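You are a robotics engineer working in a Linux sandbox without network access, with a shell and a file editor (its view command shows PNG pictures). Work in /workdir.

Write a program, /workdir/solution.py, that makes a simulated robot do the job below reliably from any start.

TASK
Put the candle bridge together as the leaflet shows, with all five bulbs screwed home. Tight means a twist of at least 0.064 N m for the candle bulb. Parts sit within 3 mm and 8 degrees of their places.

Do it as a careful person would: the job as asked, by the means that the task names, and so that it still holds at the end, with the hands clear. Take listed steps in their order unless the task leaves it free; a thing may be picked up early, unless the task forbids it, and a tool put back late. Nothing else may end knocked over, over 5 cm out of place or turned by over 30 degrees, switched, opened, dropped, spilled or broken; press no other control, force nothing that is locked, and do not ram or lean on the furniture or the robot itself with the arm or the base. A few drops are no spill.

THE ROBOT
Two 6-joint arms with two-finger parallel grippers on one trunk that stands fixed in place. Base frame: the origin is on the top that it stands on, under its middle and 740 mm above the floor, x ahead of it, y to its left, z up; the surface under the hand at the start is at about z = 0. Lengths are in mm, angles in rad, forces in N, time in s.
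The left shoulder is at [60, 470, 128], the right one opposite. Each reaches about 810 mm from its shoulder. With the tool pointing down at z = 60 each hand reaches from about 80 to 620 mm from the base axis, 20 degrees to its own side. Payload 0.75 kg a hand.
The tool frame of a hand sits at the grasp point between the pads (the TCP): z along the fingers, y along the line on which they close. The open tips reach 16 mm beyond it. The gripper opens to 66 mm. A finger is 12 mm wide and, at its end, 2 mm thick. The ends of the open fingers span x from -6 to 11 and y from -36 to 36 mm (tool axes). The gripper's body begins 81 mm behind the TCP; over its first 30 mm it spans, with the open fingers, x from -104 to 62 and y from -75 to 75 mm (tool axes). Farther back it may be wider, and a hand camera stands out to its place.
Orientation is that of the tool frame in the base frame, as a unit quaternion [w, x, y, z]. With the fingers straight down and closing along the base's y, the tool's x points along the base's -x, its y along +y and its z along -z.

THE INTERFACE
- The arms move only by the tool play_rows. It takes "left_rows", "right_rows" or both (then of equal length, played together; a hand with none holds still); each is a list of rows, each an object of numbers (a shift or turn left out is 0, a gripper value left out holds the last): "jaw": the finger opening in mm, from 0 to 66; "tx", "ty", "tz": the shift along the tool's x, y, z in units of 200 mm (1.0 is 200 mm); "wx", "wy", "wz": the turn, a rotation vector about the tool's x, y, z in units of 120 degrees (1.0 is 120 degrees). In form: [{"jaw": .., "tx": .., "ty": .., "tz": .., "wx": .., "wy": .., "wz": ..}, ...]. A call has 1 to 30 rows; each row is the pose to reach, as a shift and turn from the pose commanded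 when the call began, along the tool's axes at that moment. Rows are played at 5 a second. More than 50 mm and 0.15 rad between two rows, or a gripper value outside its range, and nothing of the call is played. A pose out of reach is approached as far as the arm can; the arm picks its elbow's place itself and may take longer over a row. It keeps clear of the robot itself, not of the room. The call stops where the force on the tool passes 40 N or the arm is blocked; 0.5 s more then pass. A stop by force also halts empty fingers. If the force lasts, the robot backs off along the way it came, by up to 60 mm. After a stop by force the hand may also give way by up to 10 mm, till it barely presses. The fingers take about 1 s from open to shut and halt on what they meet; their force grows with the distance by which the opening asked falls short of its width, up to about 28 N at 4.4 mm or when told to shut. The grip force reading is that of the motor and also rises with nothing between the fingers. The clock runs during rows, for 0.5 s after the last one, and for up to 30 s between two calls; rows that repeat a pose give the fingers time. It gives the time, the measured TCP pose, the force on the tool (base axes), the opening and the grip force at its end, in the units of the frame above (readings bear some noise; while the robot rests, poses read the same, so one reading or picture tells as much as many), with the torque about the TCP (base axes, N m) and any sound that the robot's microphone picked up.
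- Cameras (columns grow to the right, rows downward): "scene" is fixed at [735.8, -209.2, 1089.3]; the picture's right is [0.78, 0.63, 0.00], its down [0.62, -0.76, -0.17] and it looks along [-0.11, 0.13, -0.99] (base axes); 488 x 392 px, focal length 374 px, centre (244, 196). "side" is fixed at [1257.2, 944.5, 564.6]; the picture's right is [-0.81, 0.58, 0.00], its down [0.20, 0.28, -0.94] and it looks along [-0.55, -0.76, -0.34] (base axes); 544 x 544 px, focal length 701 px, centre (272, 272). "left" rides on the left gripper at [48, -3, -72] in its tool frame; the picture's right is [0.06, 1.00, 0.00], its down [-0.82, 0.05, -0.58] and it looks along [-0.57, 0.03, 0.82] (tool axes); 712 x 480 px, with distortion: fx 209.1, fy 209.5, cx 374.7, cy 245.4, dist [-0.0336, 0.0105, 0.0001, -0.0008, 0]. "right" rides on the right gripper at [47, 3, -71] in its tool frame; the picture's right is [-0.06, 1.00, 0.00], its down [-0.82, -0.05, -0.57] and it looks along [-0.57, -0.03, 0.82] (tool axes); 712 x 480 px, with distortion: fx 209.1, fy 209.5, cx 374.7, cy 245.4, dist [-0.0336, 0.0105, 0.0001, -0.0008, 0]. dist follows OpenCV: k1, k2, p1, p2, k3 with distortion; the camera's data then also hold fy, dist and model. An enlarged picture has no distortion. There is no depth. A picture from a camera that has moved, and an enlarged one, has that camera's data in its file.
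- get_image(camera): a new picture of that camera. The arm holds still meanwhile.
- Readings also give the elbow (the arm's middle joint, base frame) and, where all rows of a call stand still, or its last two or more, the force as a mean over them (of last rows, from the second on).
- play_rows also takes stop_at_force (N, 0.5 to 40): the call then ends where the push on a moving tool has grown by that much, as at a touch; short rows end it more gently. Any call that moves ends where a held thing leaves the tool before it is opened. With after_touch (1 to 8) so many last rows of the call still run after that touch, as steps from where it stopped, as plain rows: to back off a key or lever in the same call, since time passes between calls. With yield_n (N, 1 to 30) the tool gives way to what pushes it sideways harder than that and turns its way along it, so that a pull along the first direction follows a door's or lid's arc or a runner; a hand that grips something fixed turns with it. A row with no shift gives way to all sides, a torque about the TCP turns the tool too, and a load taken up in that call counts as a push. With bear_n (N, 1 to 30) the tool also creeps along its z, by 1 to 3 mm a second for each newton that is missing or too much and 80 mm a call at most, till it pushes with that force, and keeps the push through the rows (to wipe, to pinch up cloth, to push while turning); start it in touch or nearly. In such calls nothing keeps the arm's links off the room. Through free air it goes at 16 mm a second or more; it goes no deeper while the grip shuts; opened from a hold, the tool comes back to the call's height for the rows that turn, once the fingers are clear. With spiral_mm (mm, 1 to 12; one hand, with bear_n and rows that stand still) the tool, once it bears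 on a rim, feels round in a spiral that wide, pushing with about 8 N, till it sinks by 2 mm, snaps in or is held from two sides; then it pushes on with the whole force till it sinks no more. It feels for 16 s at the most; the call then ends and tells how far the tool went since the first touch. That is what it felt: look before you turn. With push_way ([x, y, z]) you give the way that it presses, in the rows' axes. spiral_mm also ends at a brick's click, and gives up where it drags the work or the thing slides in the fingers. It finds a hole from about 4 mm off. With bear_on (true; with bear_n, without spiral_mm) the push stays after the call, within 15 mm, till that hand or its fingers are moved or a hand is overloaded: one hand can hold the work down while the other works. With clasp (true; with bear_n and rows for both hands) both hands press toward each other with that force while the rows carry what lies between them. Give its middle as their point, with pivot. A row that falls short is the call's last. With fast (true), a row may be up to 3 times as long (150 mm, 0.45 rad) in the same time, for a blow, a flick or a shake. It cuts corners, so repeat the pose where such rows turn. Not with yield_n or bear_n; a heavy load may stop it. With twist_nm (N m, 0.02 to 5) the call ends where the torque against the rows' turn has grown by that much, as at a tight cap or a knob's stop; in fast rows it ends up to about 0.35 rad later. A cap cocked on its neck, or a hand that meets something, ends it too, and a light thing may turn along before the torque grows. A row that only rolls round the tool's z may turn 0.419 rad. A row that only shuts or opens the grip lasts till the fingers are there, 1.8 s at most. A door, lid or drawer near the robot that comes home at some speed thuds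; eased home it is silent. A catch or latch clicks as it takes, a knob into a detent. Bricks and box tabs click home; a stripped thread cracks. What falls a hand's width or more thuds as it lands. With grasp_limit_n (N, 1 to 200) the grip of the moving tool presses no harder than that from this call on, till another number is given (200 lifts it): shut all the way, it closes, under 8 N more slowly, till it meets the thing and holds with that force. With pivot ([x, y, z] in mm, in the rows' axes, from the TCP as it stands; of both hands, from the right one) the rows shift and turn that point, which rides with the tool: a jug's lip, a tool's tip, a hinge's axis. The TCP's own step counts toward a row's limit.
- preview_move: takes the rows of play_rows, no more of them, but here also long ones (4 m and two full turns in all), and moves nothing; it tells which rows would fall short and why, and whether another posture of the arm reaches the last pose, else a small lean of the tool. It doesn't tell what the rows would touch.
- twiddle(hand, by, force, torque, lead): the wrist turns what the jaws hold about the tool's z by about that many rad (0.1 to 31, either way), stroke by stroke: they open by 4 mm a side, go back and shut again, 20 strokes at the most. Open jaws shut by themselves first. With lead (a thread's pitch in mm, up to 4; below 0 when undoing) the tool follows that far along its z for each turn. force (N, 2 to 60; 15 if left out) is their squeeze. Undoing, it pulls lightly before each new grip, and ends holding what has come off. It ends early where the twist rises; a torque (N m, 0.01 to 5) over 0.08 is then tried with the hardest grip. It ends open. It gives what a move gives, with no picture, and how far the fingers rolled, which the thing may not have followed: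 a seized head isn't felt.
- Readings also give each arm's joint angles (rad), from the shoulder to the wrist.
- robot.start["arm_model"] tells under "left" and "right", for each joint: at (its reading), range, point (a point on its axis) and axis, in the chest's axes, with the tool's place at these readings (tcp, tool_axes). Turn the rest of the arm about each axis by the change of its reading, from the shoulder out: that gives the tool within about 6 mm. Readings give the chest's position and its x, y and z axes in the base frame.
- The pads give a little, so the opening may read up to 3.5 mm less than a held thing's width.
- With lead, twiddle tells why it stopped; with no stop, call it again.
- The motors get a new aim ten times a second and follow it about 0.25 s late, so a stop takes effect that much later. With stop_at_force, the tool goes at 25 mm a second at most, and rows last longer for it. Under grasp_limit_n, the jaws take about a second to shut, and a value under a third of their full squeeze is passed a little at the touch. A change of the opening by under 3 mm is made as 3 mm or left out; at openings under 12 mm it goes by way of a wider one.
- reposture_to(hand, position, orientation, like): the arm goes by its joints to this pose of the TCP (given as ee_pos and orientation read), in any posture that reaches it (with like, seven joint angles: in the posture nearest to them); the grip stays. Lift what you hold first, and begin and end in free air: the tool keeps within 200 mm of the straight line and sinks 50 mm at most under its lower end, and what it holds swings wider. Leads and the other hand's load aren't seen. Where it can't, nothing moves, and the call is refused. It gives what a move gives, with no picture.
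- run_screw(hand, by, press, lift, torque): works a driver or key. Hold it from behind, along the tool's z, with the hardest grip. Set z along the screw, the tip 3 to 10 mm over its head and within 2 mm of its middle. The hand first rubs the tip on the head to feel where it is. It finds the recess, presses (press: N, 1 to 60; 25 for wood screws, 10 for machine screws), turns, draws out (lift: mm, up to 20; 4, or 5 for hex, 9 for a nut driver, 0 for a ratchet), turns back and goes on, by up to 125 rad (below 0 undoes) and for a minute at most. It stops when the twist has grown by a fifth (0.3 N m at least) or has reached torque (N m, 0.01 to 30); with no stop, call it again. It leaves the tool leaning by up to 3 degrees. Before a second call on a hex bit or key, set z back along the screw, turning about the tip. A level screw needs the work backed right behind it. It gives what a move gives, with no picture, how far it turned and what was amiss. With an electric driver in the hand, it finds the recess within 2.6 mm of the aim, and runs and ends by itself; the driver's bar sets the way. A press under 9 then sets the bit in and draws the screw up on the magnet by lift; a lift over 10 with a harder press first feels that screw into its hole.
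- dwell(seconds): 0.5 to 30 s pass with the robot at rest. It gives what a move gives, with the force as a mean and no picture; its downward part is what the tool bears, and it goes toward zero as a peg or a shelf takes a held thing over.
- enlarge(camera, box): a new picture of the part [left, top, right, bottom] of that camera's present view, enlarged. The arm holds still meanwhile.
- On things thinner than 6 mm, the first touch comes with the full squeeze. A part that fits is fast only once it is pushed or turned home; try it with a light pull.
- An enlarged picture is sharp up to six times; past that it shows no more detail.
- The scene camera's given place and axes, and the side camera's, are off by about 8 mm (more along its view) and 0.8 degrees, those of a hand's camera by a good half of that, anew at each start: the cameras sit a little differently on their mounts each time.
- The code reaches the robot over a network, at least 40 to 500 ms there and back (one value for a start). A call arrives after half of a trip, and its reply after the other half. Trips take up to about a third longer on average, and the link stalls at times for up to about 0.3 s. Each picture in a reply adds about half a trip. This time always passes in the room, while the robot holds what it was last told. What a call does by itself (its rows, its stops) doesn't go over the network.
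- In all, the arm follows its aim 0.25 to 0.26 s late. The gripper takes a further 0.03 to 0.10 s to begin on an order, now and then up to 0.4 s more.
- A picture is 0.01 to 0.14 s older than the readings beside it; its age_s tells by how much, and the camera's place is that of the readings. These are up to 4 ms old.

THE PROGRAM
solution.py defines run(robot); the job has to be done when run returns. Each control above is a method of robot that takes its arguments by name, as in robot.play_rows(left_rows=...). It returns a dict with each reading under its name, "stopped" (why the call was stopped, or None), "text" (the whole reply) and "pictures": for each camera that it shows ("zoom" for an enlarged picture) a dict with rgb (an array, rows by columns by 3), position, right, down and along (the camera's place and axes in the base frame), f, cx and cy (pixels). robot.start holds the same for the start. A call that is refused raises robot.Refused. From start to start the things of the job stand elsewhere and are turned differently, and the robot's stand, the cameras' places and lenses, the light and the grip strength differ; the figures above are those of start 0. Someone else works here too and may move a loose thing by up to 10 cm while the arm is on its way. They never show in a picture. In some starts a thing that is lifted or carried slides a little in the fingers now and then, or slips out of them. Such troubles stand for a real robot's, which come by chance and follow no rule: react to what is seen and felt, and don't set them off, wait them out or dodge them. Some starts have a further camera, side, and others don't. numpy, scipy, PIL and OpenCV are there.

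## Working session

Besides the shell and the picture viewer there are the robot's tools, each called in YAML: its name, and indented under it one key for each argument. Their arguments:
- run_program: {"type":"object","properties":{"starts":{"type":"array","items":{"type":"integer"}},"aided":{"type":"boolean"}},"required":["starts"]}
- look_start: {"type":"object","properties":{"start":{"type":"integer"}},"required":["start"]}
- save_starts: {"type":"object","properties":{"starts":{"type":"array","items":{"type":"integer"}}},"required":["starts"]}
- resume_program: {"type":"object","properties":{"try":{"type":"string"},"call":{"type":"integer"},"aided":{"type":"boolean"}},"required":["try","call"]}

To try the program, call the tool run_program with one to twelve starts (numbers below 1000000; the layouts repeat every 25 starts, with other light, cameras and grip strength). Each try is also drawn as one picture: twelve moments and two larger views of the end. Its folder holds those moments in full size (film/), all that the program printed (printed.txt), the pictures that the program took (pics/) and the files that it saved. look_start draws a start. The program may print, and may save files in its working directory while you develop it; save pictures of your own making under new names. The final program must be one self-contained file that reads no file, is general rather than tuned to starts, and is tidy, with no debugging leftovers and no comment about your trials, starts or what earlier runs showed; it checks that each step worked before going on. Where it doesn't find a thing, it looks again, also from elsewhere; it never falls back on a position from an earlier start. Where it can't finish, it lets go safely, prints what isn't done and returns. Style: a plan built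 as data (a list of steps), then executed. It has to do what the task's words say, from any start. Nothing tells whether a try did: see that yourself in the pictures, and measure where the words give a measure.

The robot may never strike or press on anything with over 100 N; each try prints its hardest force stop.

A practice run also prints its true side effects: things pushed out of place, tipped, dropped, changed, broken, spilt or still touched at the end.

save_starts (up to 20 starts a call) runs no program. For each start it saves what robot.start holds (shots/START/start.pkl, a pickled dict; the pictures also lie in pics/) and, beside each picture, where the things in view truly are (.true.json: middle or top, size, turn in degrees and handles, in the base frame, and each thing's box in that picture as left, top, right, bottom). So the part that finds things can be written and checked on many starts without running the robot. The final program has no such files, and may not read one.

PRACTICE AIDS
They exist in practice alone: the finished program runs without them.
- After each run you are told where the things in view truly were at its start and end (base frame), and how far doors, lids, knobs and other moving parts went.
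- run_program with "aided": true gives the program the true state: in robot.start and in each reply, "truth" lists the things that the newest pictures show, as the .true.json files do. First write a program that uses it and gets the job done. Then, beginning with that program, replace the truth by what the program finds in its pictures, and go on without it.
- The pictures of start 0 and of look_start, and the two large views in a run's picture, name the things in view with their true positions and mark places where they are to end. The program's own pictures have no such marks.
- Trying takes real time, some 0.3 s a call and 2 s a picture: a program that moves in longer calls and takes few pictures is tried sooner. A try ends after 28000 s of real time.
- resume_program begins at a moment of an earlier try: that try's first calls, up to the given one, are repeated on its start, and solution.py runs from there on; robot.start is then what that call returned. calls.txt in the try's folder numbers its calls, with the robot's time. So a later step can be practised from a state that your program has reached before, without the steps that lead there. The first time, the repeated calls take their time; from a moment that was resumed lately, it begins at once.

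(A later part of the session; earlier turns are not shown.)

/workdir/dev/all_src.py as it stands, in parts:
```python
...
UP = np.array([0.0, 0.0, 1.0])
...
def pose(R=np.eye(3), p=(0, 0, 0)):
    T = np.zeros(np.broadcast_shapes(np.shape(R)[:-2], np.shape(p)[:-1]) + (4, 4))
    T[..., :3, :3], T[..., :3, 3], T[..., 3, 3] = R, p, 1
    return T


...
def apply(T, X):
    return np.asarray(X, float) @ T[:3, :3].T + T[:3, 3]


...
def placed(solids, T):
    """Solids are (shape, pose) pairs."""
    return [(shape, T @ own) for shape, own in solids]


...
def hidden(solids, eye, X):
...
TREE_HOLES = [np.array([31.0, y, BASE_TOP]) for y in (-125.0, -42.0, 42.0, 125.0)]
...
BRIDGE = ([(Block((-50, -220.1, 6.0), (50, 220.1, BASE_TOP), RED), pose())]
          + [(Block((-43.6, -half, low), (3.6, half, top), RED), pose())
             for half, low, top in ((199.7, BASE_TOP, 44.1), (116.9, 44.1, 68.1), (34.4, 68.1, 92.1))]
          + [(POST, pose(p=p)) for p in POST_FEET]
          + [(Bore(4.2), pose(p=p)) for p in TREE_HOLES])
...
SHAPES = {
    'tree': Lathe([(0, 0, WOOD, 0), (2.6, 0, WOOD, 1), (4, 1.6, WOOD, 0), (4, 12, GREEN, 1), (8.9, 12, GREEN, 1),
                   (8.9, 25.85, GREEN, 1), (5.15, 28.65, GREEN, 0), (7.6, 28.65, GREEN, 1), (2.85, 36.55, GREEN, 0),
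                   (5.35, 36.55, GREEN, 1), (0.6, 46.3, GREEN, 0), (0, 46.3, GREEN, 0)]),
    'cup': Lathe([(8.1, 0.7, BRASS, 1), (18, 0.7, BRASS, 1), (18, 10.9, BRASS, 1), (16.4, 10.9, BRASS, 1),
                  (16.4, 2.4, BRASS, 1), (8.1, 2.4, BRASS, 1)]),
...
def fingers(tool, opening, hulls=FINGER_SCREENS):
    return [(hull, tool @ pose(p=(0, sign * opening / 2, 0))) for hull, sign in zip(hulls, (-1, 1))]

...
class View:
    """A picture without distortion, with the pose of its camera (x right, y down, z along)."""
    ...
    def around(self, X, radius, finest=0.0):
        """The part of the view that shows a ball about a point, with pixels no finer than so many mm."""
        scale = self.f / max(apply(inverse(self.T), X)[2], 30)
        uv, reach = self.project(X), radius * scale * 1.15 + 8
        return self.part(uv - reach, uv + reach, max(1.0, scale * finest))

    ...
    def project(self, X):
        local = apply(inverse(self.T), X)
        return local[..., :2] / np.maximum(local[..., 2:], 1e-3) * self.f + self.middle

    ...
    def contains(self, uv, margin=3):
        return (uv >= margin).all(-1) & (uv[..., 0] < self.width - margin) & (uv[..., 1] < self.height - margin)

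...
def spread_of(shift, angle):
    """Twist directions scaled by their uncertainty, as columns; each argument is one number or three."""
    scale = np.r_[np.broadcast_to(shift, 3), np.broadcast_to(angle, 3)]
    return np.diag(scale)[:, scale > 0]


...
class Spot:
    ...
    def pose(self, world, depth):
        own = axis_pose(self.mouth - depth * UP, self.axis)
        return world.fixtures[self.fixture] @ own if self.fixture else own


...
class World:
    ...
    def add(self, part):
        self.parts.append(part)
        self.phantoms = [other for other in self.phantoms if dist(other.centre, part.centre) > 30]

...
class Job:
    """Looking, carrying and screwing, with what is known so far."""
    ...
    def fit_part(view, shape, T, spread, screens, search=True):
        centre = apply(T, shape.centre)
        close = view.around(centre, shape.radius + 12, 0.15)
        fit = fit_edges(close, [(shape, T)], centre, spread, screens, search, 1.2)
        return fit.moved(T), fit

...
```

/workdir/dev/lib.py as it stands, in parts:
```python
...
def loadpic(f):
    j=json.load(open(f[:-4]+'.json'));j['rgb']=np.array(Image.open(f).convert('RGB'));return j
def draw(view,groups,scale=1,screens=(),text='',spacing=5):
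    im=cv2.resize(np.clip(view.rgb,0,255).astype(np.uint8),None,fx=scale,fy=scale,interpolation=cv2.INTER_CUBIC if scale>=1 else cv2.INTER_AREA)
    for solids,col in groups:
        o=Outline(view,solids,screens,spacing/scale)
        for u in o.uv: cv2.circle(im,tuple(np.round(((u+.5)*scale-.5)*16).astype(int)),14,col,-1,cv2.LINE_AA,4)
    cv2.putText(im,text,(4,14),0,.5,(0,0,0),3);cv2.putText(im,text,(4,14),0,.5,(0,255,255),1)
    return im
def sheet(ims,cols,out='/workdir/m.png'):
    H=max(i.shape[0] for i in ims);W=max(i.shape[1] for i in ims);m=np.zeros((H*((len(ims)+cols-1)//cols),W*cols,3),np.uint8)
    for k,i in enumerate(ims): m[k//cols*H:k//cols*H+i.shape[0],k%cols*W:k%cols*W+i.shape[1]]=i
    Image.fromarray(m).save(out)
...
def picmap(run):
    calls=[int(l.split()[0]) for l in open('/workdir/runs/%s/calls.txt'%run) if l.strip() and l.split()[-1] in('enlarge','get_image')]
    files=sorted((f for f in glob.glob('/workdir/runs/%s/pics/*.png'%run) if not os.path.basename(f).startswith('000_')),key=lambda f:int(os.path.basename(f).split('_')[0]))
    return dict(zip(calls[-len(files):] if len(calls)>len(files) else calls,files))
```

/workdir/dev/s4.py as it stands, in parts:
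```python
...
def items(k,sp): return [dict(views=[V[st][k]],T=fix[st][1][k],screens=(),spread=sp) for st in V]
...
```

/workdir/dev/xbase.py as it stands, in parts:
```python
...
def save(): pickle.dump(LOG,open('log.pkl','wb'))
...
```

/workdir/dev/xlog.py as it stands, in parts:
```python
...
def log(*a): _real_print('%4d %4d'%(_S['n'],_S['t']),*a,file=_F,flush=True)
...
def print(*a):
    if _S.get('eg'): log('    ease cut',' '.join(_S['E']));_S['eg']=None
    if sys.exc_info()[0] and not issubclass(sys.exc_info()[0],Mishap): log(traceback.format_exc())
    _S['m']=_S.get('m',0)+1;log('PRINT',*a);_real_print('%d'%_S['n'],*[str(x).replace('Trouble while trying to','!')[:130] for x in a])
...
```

View /workdir/m1.png

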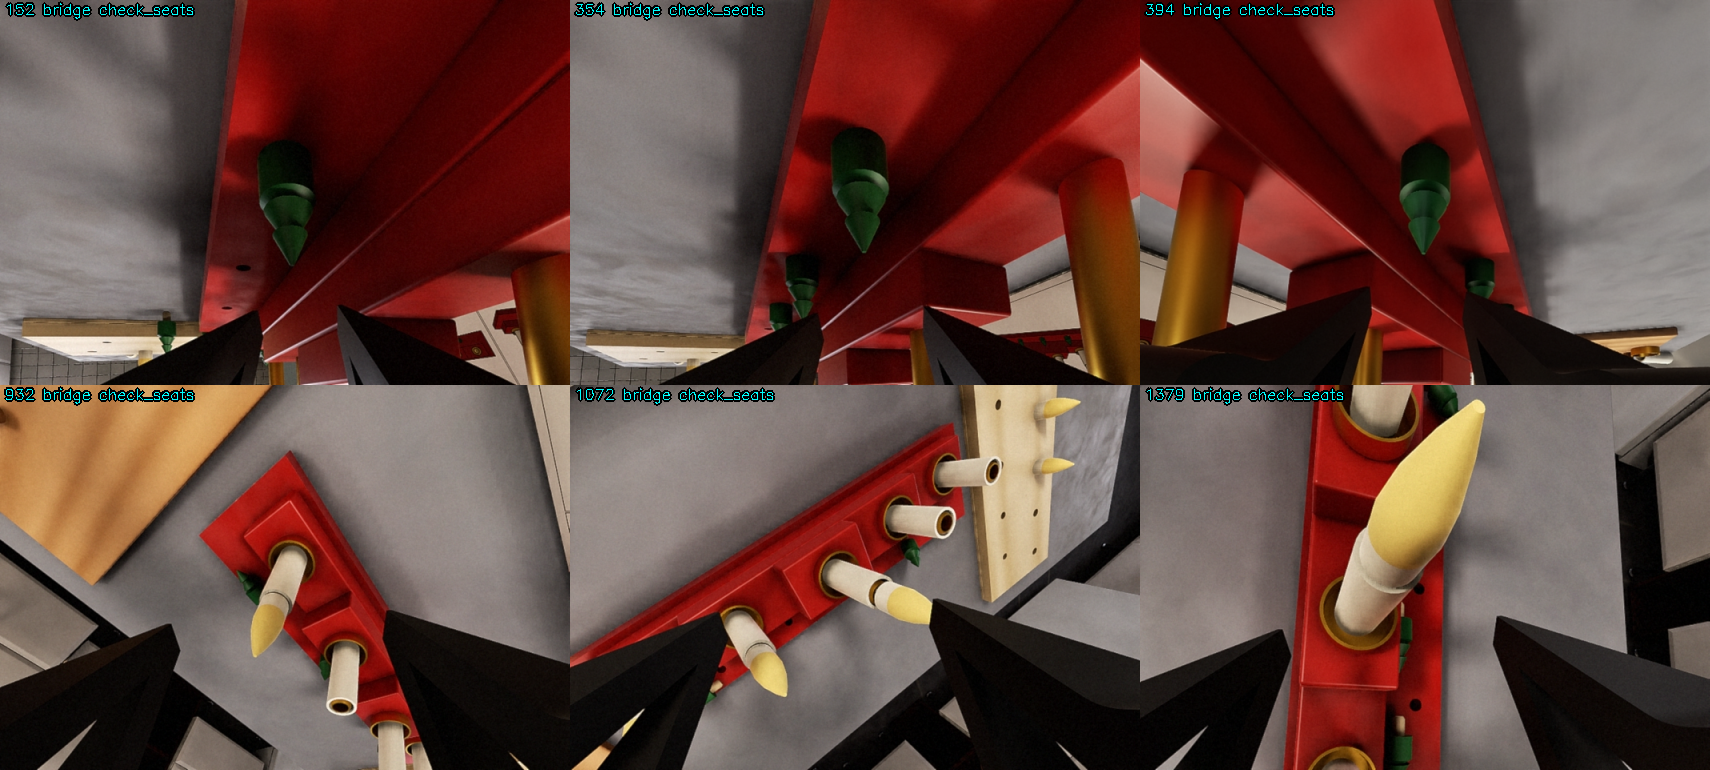

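```bash
cd /workdir/dev; grep "check_seats tree" ../runs/036_start320/log.txt | awk '$1>400 && $1<1380 {split($5,a,"n"); s[$1]=s[$1]" "$5"/"$6} END{for(k in s) print k,s[k]}' | sort -n | sed 's/n0\/f0.00/-/g'; W=170 ./L 036_start320 860 931 | grep -v "check_seats\|bridge n\|bulb_depth\|settle" | head -60
```

```text
463  - n14/f0.73 - n16/f0.75
504  - - - n40/f0.76
546  n42/f0.66 - - n38/f0.80
586  - - n47/f0.77 -
625  n9/f0.84 - n44/f0.82 -
669  - - - -
713  - - - -
753  n42/f0.69 - - n37/f0.76
791  - - n45/f0.75 -
830  n46/f0.79 n38/f0.76 - n34/f0.72
872  - - - -
930  - - n45/f0.18 -
932  n22/f0.70 - - -
966  - - n20/f0.20 -
1038  n40/f0.14 - n38/f0.21 -
1069  - n14/f0.81 n39/f0.32 -
1072  n33/f0.23 - n25/f0.34 n29/f0.52
1174  n17/f0.10 - - -
1207  - - - n37/f0.18
1271  - n39/f0.56 - n36/f0.23
1309  - - - n37/f0.31
1363  - - - n40/f0.23
1379  n38/f0.21 - n45/f0.21 -
 868 1268 ease 19.5/1.1/2/4 16.1/1.0/0/10 12.3/0.8/0/10 11.9/2.0/0/2 6.7/0.5/0/3 6.7/0.8/1/0 7.0/0.8/2/3 2.9/0.8/2/5 0.7/0.3/2/5 0.7/0.3/2/3 0.6/0.3/2/3 0.6/0.3/3/1 0.6/0
 869 1268 check_grip bulb True n62/0.75 n62/0.76 [-0.1 0.4 -0.1] 1.0
 869 1268 let go, foot off rest [-1.8 0.1 -0.6] F [-0.4, 2.8, -1.1]
 869 1268 before opening Tq [-0.18, -0.11, -0.04] F [-0.4, 2.8, -1.1]
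 870 1270 grip 32 32.6 Tq [-0.06, -0.06, -0.04] F [-1.0, 2.3, -1.2]
 872 1272 seats True []
 872 1272 SCREW bridge[ -20 -165]
 872 1272 stroke right h18/0 from -156 arc 328
 877 1292 depth 3.78 [ 444.7 -190.1 108.8]
 880 1296 depth 4.41 [ 445. -190.1 109.1]
 882 1299 grip 0 16.3 Tq [-0.02, -0.03, -0.03] F [2.4, 2.0, 0.0]
 884 1315 before opening Tq [-0.14, 0.14, 0.06] F [7.7, 4.6, 3.8]
 885 1316 grip 32 32.3 Tq [-0.04, 0.01, 0.01] F [0.9, 0.6, 1.4]
 885 1316 turned 5.72 of 5.72 False off [0.8 0.8 4.1]
 890 1330 depth 5.60 [ 445.2 -190.2 108.8]
 893 1334 grip 0 16.3 Tq [0.03, -0.03, 0.04] F [-5.0, -4.6, -0.1]
 895 1347 before opening Tq [-0.01, -0.02, 0.07] F [2.1, 0.1, -1.9]
 896 1349 grip 32 32.3 Tq [-0.01, 0.01, 0.02] F [1.1, 0.2, -1.6]
 896 1349 turned 5.72 of 5.72 False off [-1.1 0.3 0.6]
 899 1360 depth 7.75 [ 445.7 -190. 108.9]
 902 1364 grip 0 16.3 Tq [-0.02, 0.01, 0.07] F [4.9, 1.9, 0.6]
 904 1376 before opening Tq [0.06, -0.06, 0.11] F [5.5, 2.5, 0.3]
 905 1377 grip 32 32.3 Tq [-0.01, -0.02, 0.07] F [5.6, 4.3, 0.7]
 905 1377 turned 5.72 of 5.72 False off [-0.5 -0.1 0.7]
 908 1389 depth 9.09 [ 445.8 -190.3 109. ]
 913 1394 grip 0 16.3 Tq [0.01, -0.04, 0.07] F [-0.2, -0.9, -1.0]
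 914 1400 REPLY stopped in row 15 (right hand): the torque grew by the amount asked; the commanded pose is now the measured on []
 914 1400 before opening Tq [0.01, -0.08, -0.11] F [1.1, 1.6, 0.4]
 915 1402 grip 32 32.3 Tq [-0.04, 0.01, -0.07] F [1.0, 1.8, 0.1]
 915 1402 turned 1.54 of 5.04 True off [-0.7 -3.2 0.5]
 918 1406 depth 9.78 [ 444.7 -189.9 109. ]
 923 1412 grip 0 16.3 Tq [0.1, -0.03, -0.05] F [-6.4, -5.6, -0.1]
 924 1414 REPLY stopped in row 5 (right hand): the torque grew by the amount asked; the commanded pose is now the measured one []
 924 1414 before opening Tq [0.06, -0.03, -0.2] F [1.2, 1.5, 1.0]
 925 1416 grip 32 32.0 Tq [-0.04, 0.04, 0.0] F [1.3, 1.7, -0.1]
 925 1416 turned 0.34 of 2.90 True off [ 1.1 -1.3 0.5]
 928 1418 depth 9.93 [ 444.5 -189.8 108.9]
 930 1421 seats True [('sleeve', -165, 1)]
 930 1421 INSPECT sleeve
```

```bash
cd /workdir/dev; cat > t5.py <<'E'
"""t5.py run place n... : crops about a tree's seat"""
from lib import *
run=sys.argv[1];k=int(sys.argv[2]);lo,hi=map(int,sys.argv[3:5]);P=picmap(run);V=pickle.load(open('../runs/%s/views.pkl'%run,'rb'));ims=[];seen=set()
for v in V:
    if v['tag']!='bridge' or not lo<=v['n']<=hi or v['n'] in seen: continue
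    seen.add(v['n']);view=View(loadpic(P[v['n']])['rgb'],v['f'],v['middle'],v['T'],v['balance']);X=apply(v['pose'],TREE_HOLES[k]+15*UP)
    if not view.contains(view.project(X),5) or hidden(placed(BRIDGE,v['pose'])+fingers(v['tool'],v['opening']),view.eye,(X+8*UP)[None])[0]: continue
    view=view.around(X,35);view.pixels=np.uint8(255*(view.pixels/255)**.7)
    ims.append(draw(view,[([(SHAPES['tree'],v['pose']@pose(p=TREE_HOLES[k]-12*UP))],(255,0,255))],220/max(view.height,view.width),(),str(v['n']),14))
print(len(ims));sheet(ims[:32],8)
E
python3 t5.py 036_start320 0 780 970; cp ../m.png ../m1.png; python3 t5.py 036_start320 1 900 1072; cp ../m.png ../m2.png; python3 t5.py 036_start320 3 1030 1272; python3 -c "
from PIL import Image
a=[Image.open('/workdir/'+f) for f in ('m1.png','m2.png','m.png')];m=Image.new('RGB',(max(i.width for i in a),sum(i.height+10 for i in a)));y=0
for i in a: m.paste(i,(0,y));y+=i.height+10
m.save('/workdir/m.png');print(m.size)"
```

```text
7
6
12
(1760, 910)
```

View /workdir/m.png

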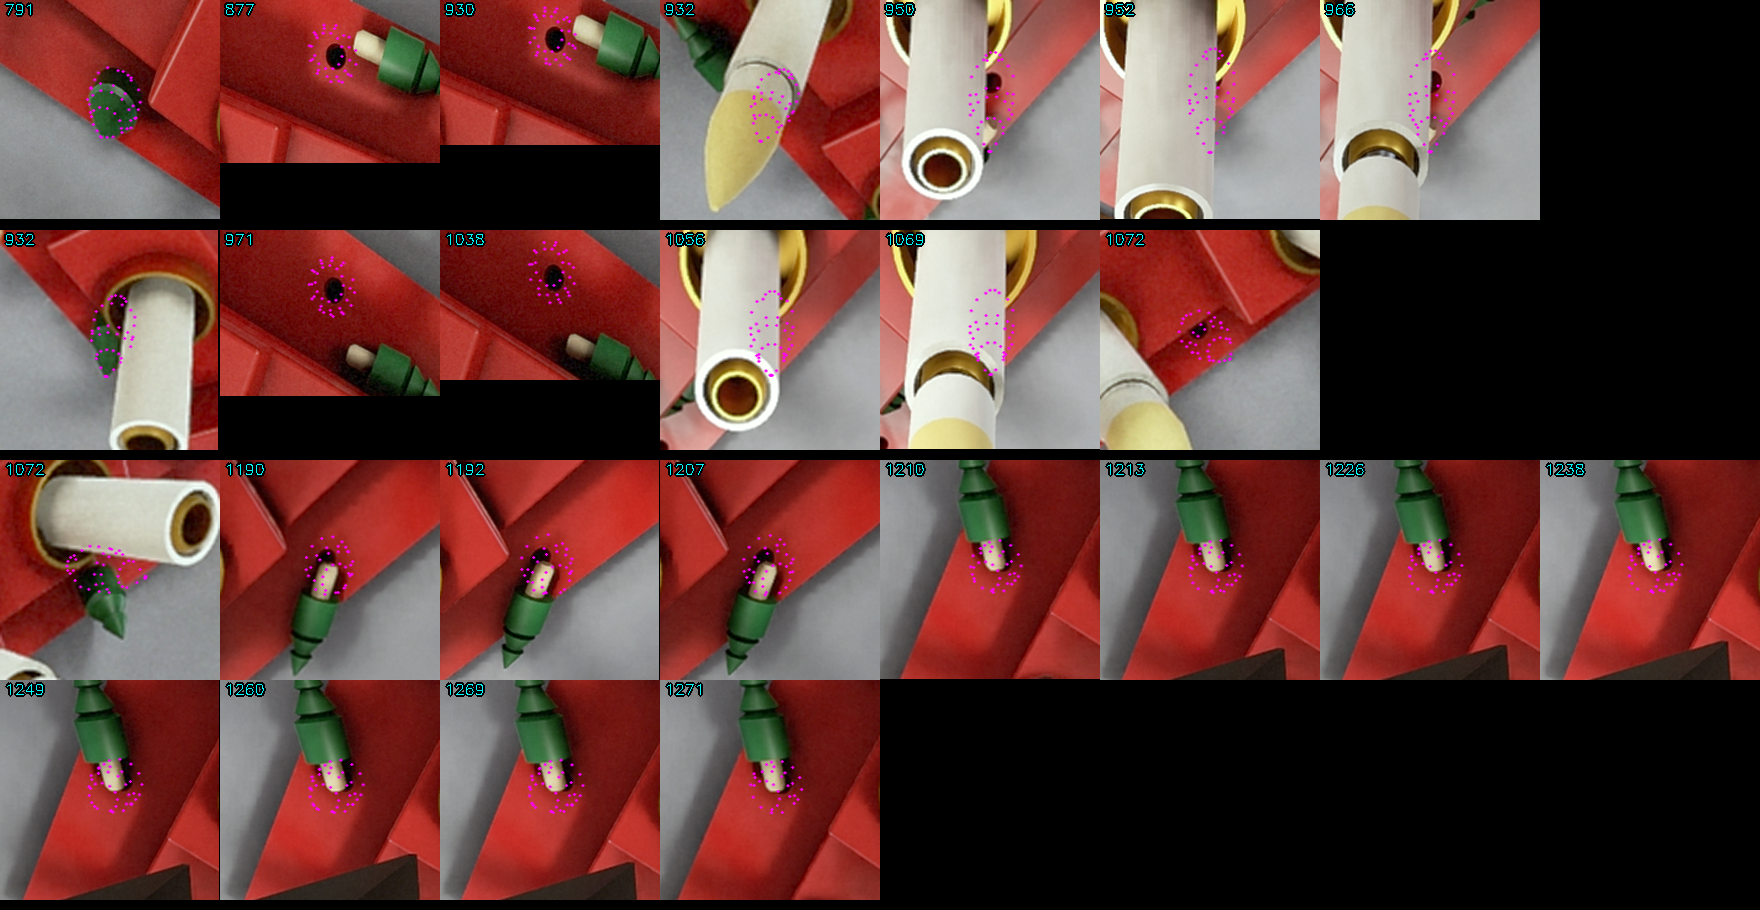

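```bash
cd /workdir/dev; cat > t6.py <<'E'
"""height of seated trees over time, with a wide search along the axis"""
from lib import *
run=sys.argv[1];P=picmap(run);V=pickle.load(open('../runs/%s/views.pkl'%run,'rb'));lo,hi=map(int,sys.argv[2:4])
tm={int(l.split()[0]):int(l.split()[1]) for l in open('../runs/%s/log.txt'%run) if l.split() and l.split()[0].isdigit()}
B={v['n']:v for v in V if v['tag']=='bridge' and lo<=v['n']<=hi};out=[[] for k in range(4)]
for n,v in B.items():
    view=View(loadpic(P[n])['rgb'],v['f'],v['middle'],v['T'],v['balance']);scr=placed(BRIDGE,v['pose'])+fingers(v['tool'],v['opening'])
    for k in range(4):
        T0=v['pose']@pose(p=TREE_HOLES[k]-12*UP)
        if not view.contains(view.project(T0[:3,3]+25*UP),5): continue
        T,f=Job.fit_part(view,SHAPES['tree'],T0,spread_of((.4,.4,4),.03),scr)
        if f.count>25 and f.found>.6: out[k].append('%d(%ds) %.1f'%(n,tm.get(n,0),T[2,3]-T0[2,3]))
for k in range(4): print(k,'; '.join(out[k]))
E
python3 t6.py 036_start320 150 1380; grep -i "sound\|thud\|click\|crack" ../runs/036_start320/log.txt | head; grep -v "^ *[0-9]* *[0-9.]* *\(play_rows\|enlarge\)" ../runs/036_start320/calls.txt | head -5; cat ../runs/036_start320/printed.txt | tail -5
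```

```text
0 354(529s) 0.7; 562(849s) -0.9; 564(852s) -0.3; 586(877s) -0.2; 625(927s) -0.1; 768(1126s) 0.1; 770(1129s) -0.5; 791(1153s) -0.1
1 152(257s) 1.3; 169(289s) -0.1; 262(420s) 0.4; 354(529s) -0.6; 520(793s) 1.0; 522(796s) 1.0; 546(822s) 0.9; 729(1076s) 1.0; 753(1103s) 1.5; 768(1126s) 0.7; 806(1178s) 1.1; 808(1181s) 0.7; 830(1207s) 0.8; 932(1427s) 0.3
2 208(334s) 0.2; 262(420s) 0.6; 373(567s) 0.1; 768(1126s) -0.0; 806(1178s) 1.0; 808(1181s) 0.4; 830(1207s) 0.7; 1056(1680s) 0.0; 1190(1978s) -1.0
3 394(591s) 0.1; 443(683s) 0.0; 481(739s) 0.3; 483(742s) 0.4; 504(766s) 0.7; 520(793s) -0.3; 522(796s) 0.2; 546(822s) 0.7; 729(1076s) -0.6; 731(1079s) 0.1; 753(1103s) 0.3; 768(1126s) -0.8; 806(1178s) 0.9; 808(1181s) 0.3; 830(1207s) 0.6
1 5.5 s play_rows
2 10.0 s play_rows
3 10.2 s get_image
4 10.6 s enlarge
5 11.0 s enlarge
1570 ! put a tree in place 1: no tree can be taken
1573 ! put a tree in place 1: no tree can be taken
1575 ! put a tree in place 1: no tree can be taken
1575 <run_path>.Abort
1575 END cpu190 seated [3, 5, 5, 5] checked 17 tight 5
```

```bash
cd /workdir; ls; ls src dev runs | head -100; wc -l src/*.py
```

```text
dev
lay.py
layouts.txt
log.txt
m.png
m1.png
m2.png
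mont.py
pics
runs
shots
solution.py
solution_v6_plain.py
src
src_v1
src_v2
src_v3
src_v4
src_v5
src_v6
src_v7
start0
dev:
L
a.txt
a1.py
a2.py
a3.py
a4.py
a5.py
a6.py
a7.py
a8.py
a9.py
all_src.py
b.txt
b1.py
b2.py
b3.py
b4.py
b_bulb.txt
b_cup.txt
b_sleeve.txt
base0.py
br0.pkl
br6.pkl
br8.pkl
build.py
carries.pkl
cg.py
cg2.py
cg3.py
cg_a.pkl
cg_b.pkl
cg_c.pkl
cg_d.pkl
cg_old.pkl
cgv.py
crop.py
dimfit.py
ed.py
fit0.py
fix.pkl
g0.pkl
g1.pkl
g1.py
g2.py
g3.py
ins.py
lib.py
lint.py
p1.py
p2.py
p3.py
p4.py
parts.pkl
plot.py
q1.py
q2.py
q3.py
q4.py
q5.py
r1.py
r2.py
r3.py
r4.py
r5.py
s1.py
s2.py
s3.py
s4.py
s5.py
s6.py
s7.py
s8.py
s9.py
show.py
side0.npy
t1.pkl
t1.py
t2.npy
t2.py
t3.py
t4.py
t5.py
t6.py
treecases.pkl
u1.py
u2.py
u3.py
v1.py
v2.py
v3.py
v4.py
v5.py
v6.py
vlog.py
w1.py
worlds.pkl
x1.py
x10.py
x11.py
   311 src/a_geom.py
    67 src/b_models.py
   294 src/c_vision.py
   246 src/d_arm.py
   104 src/e_scene.py
   350 src/f_parts.py
   150 src/g_world.py
   379 src/h_plan.py
   580 src/i_job.py
    50 src/j_run.py
  2531 total
```

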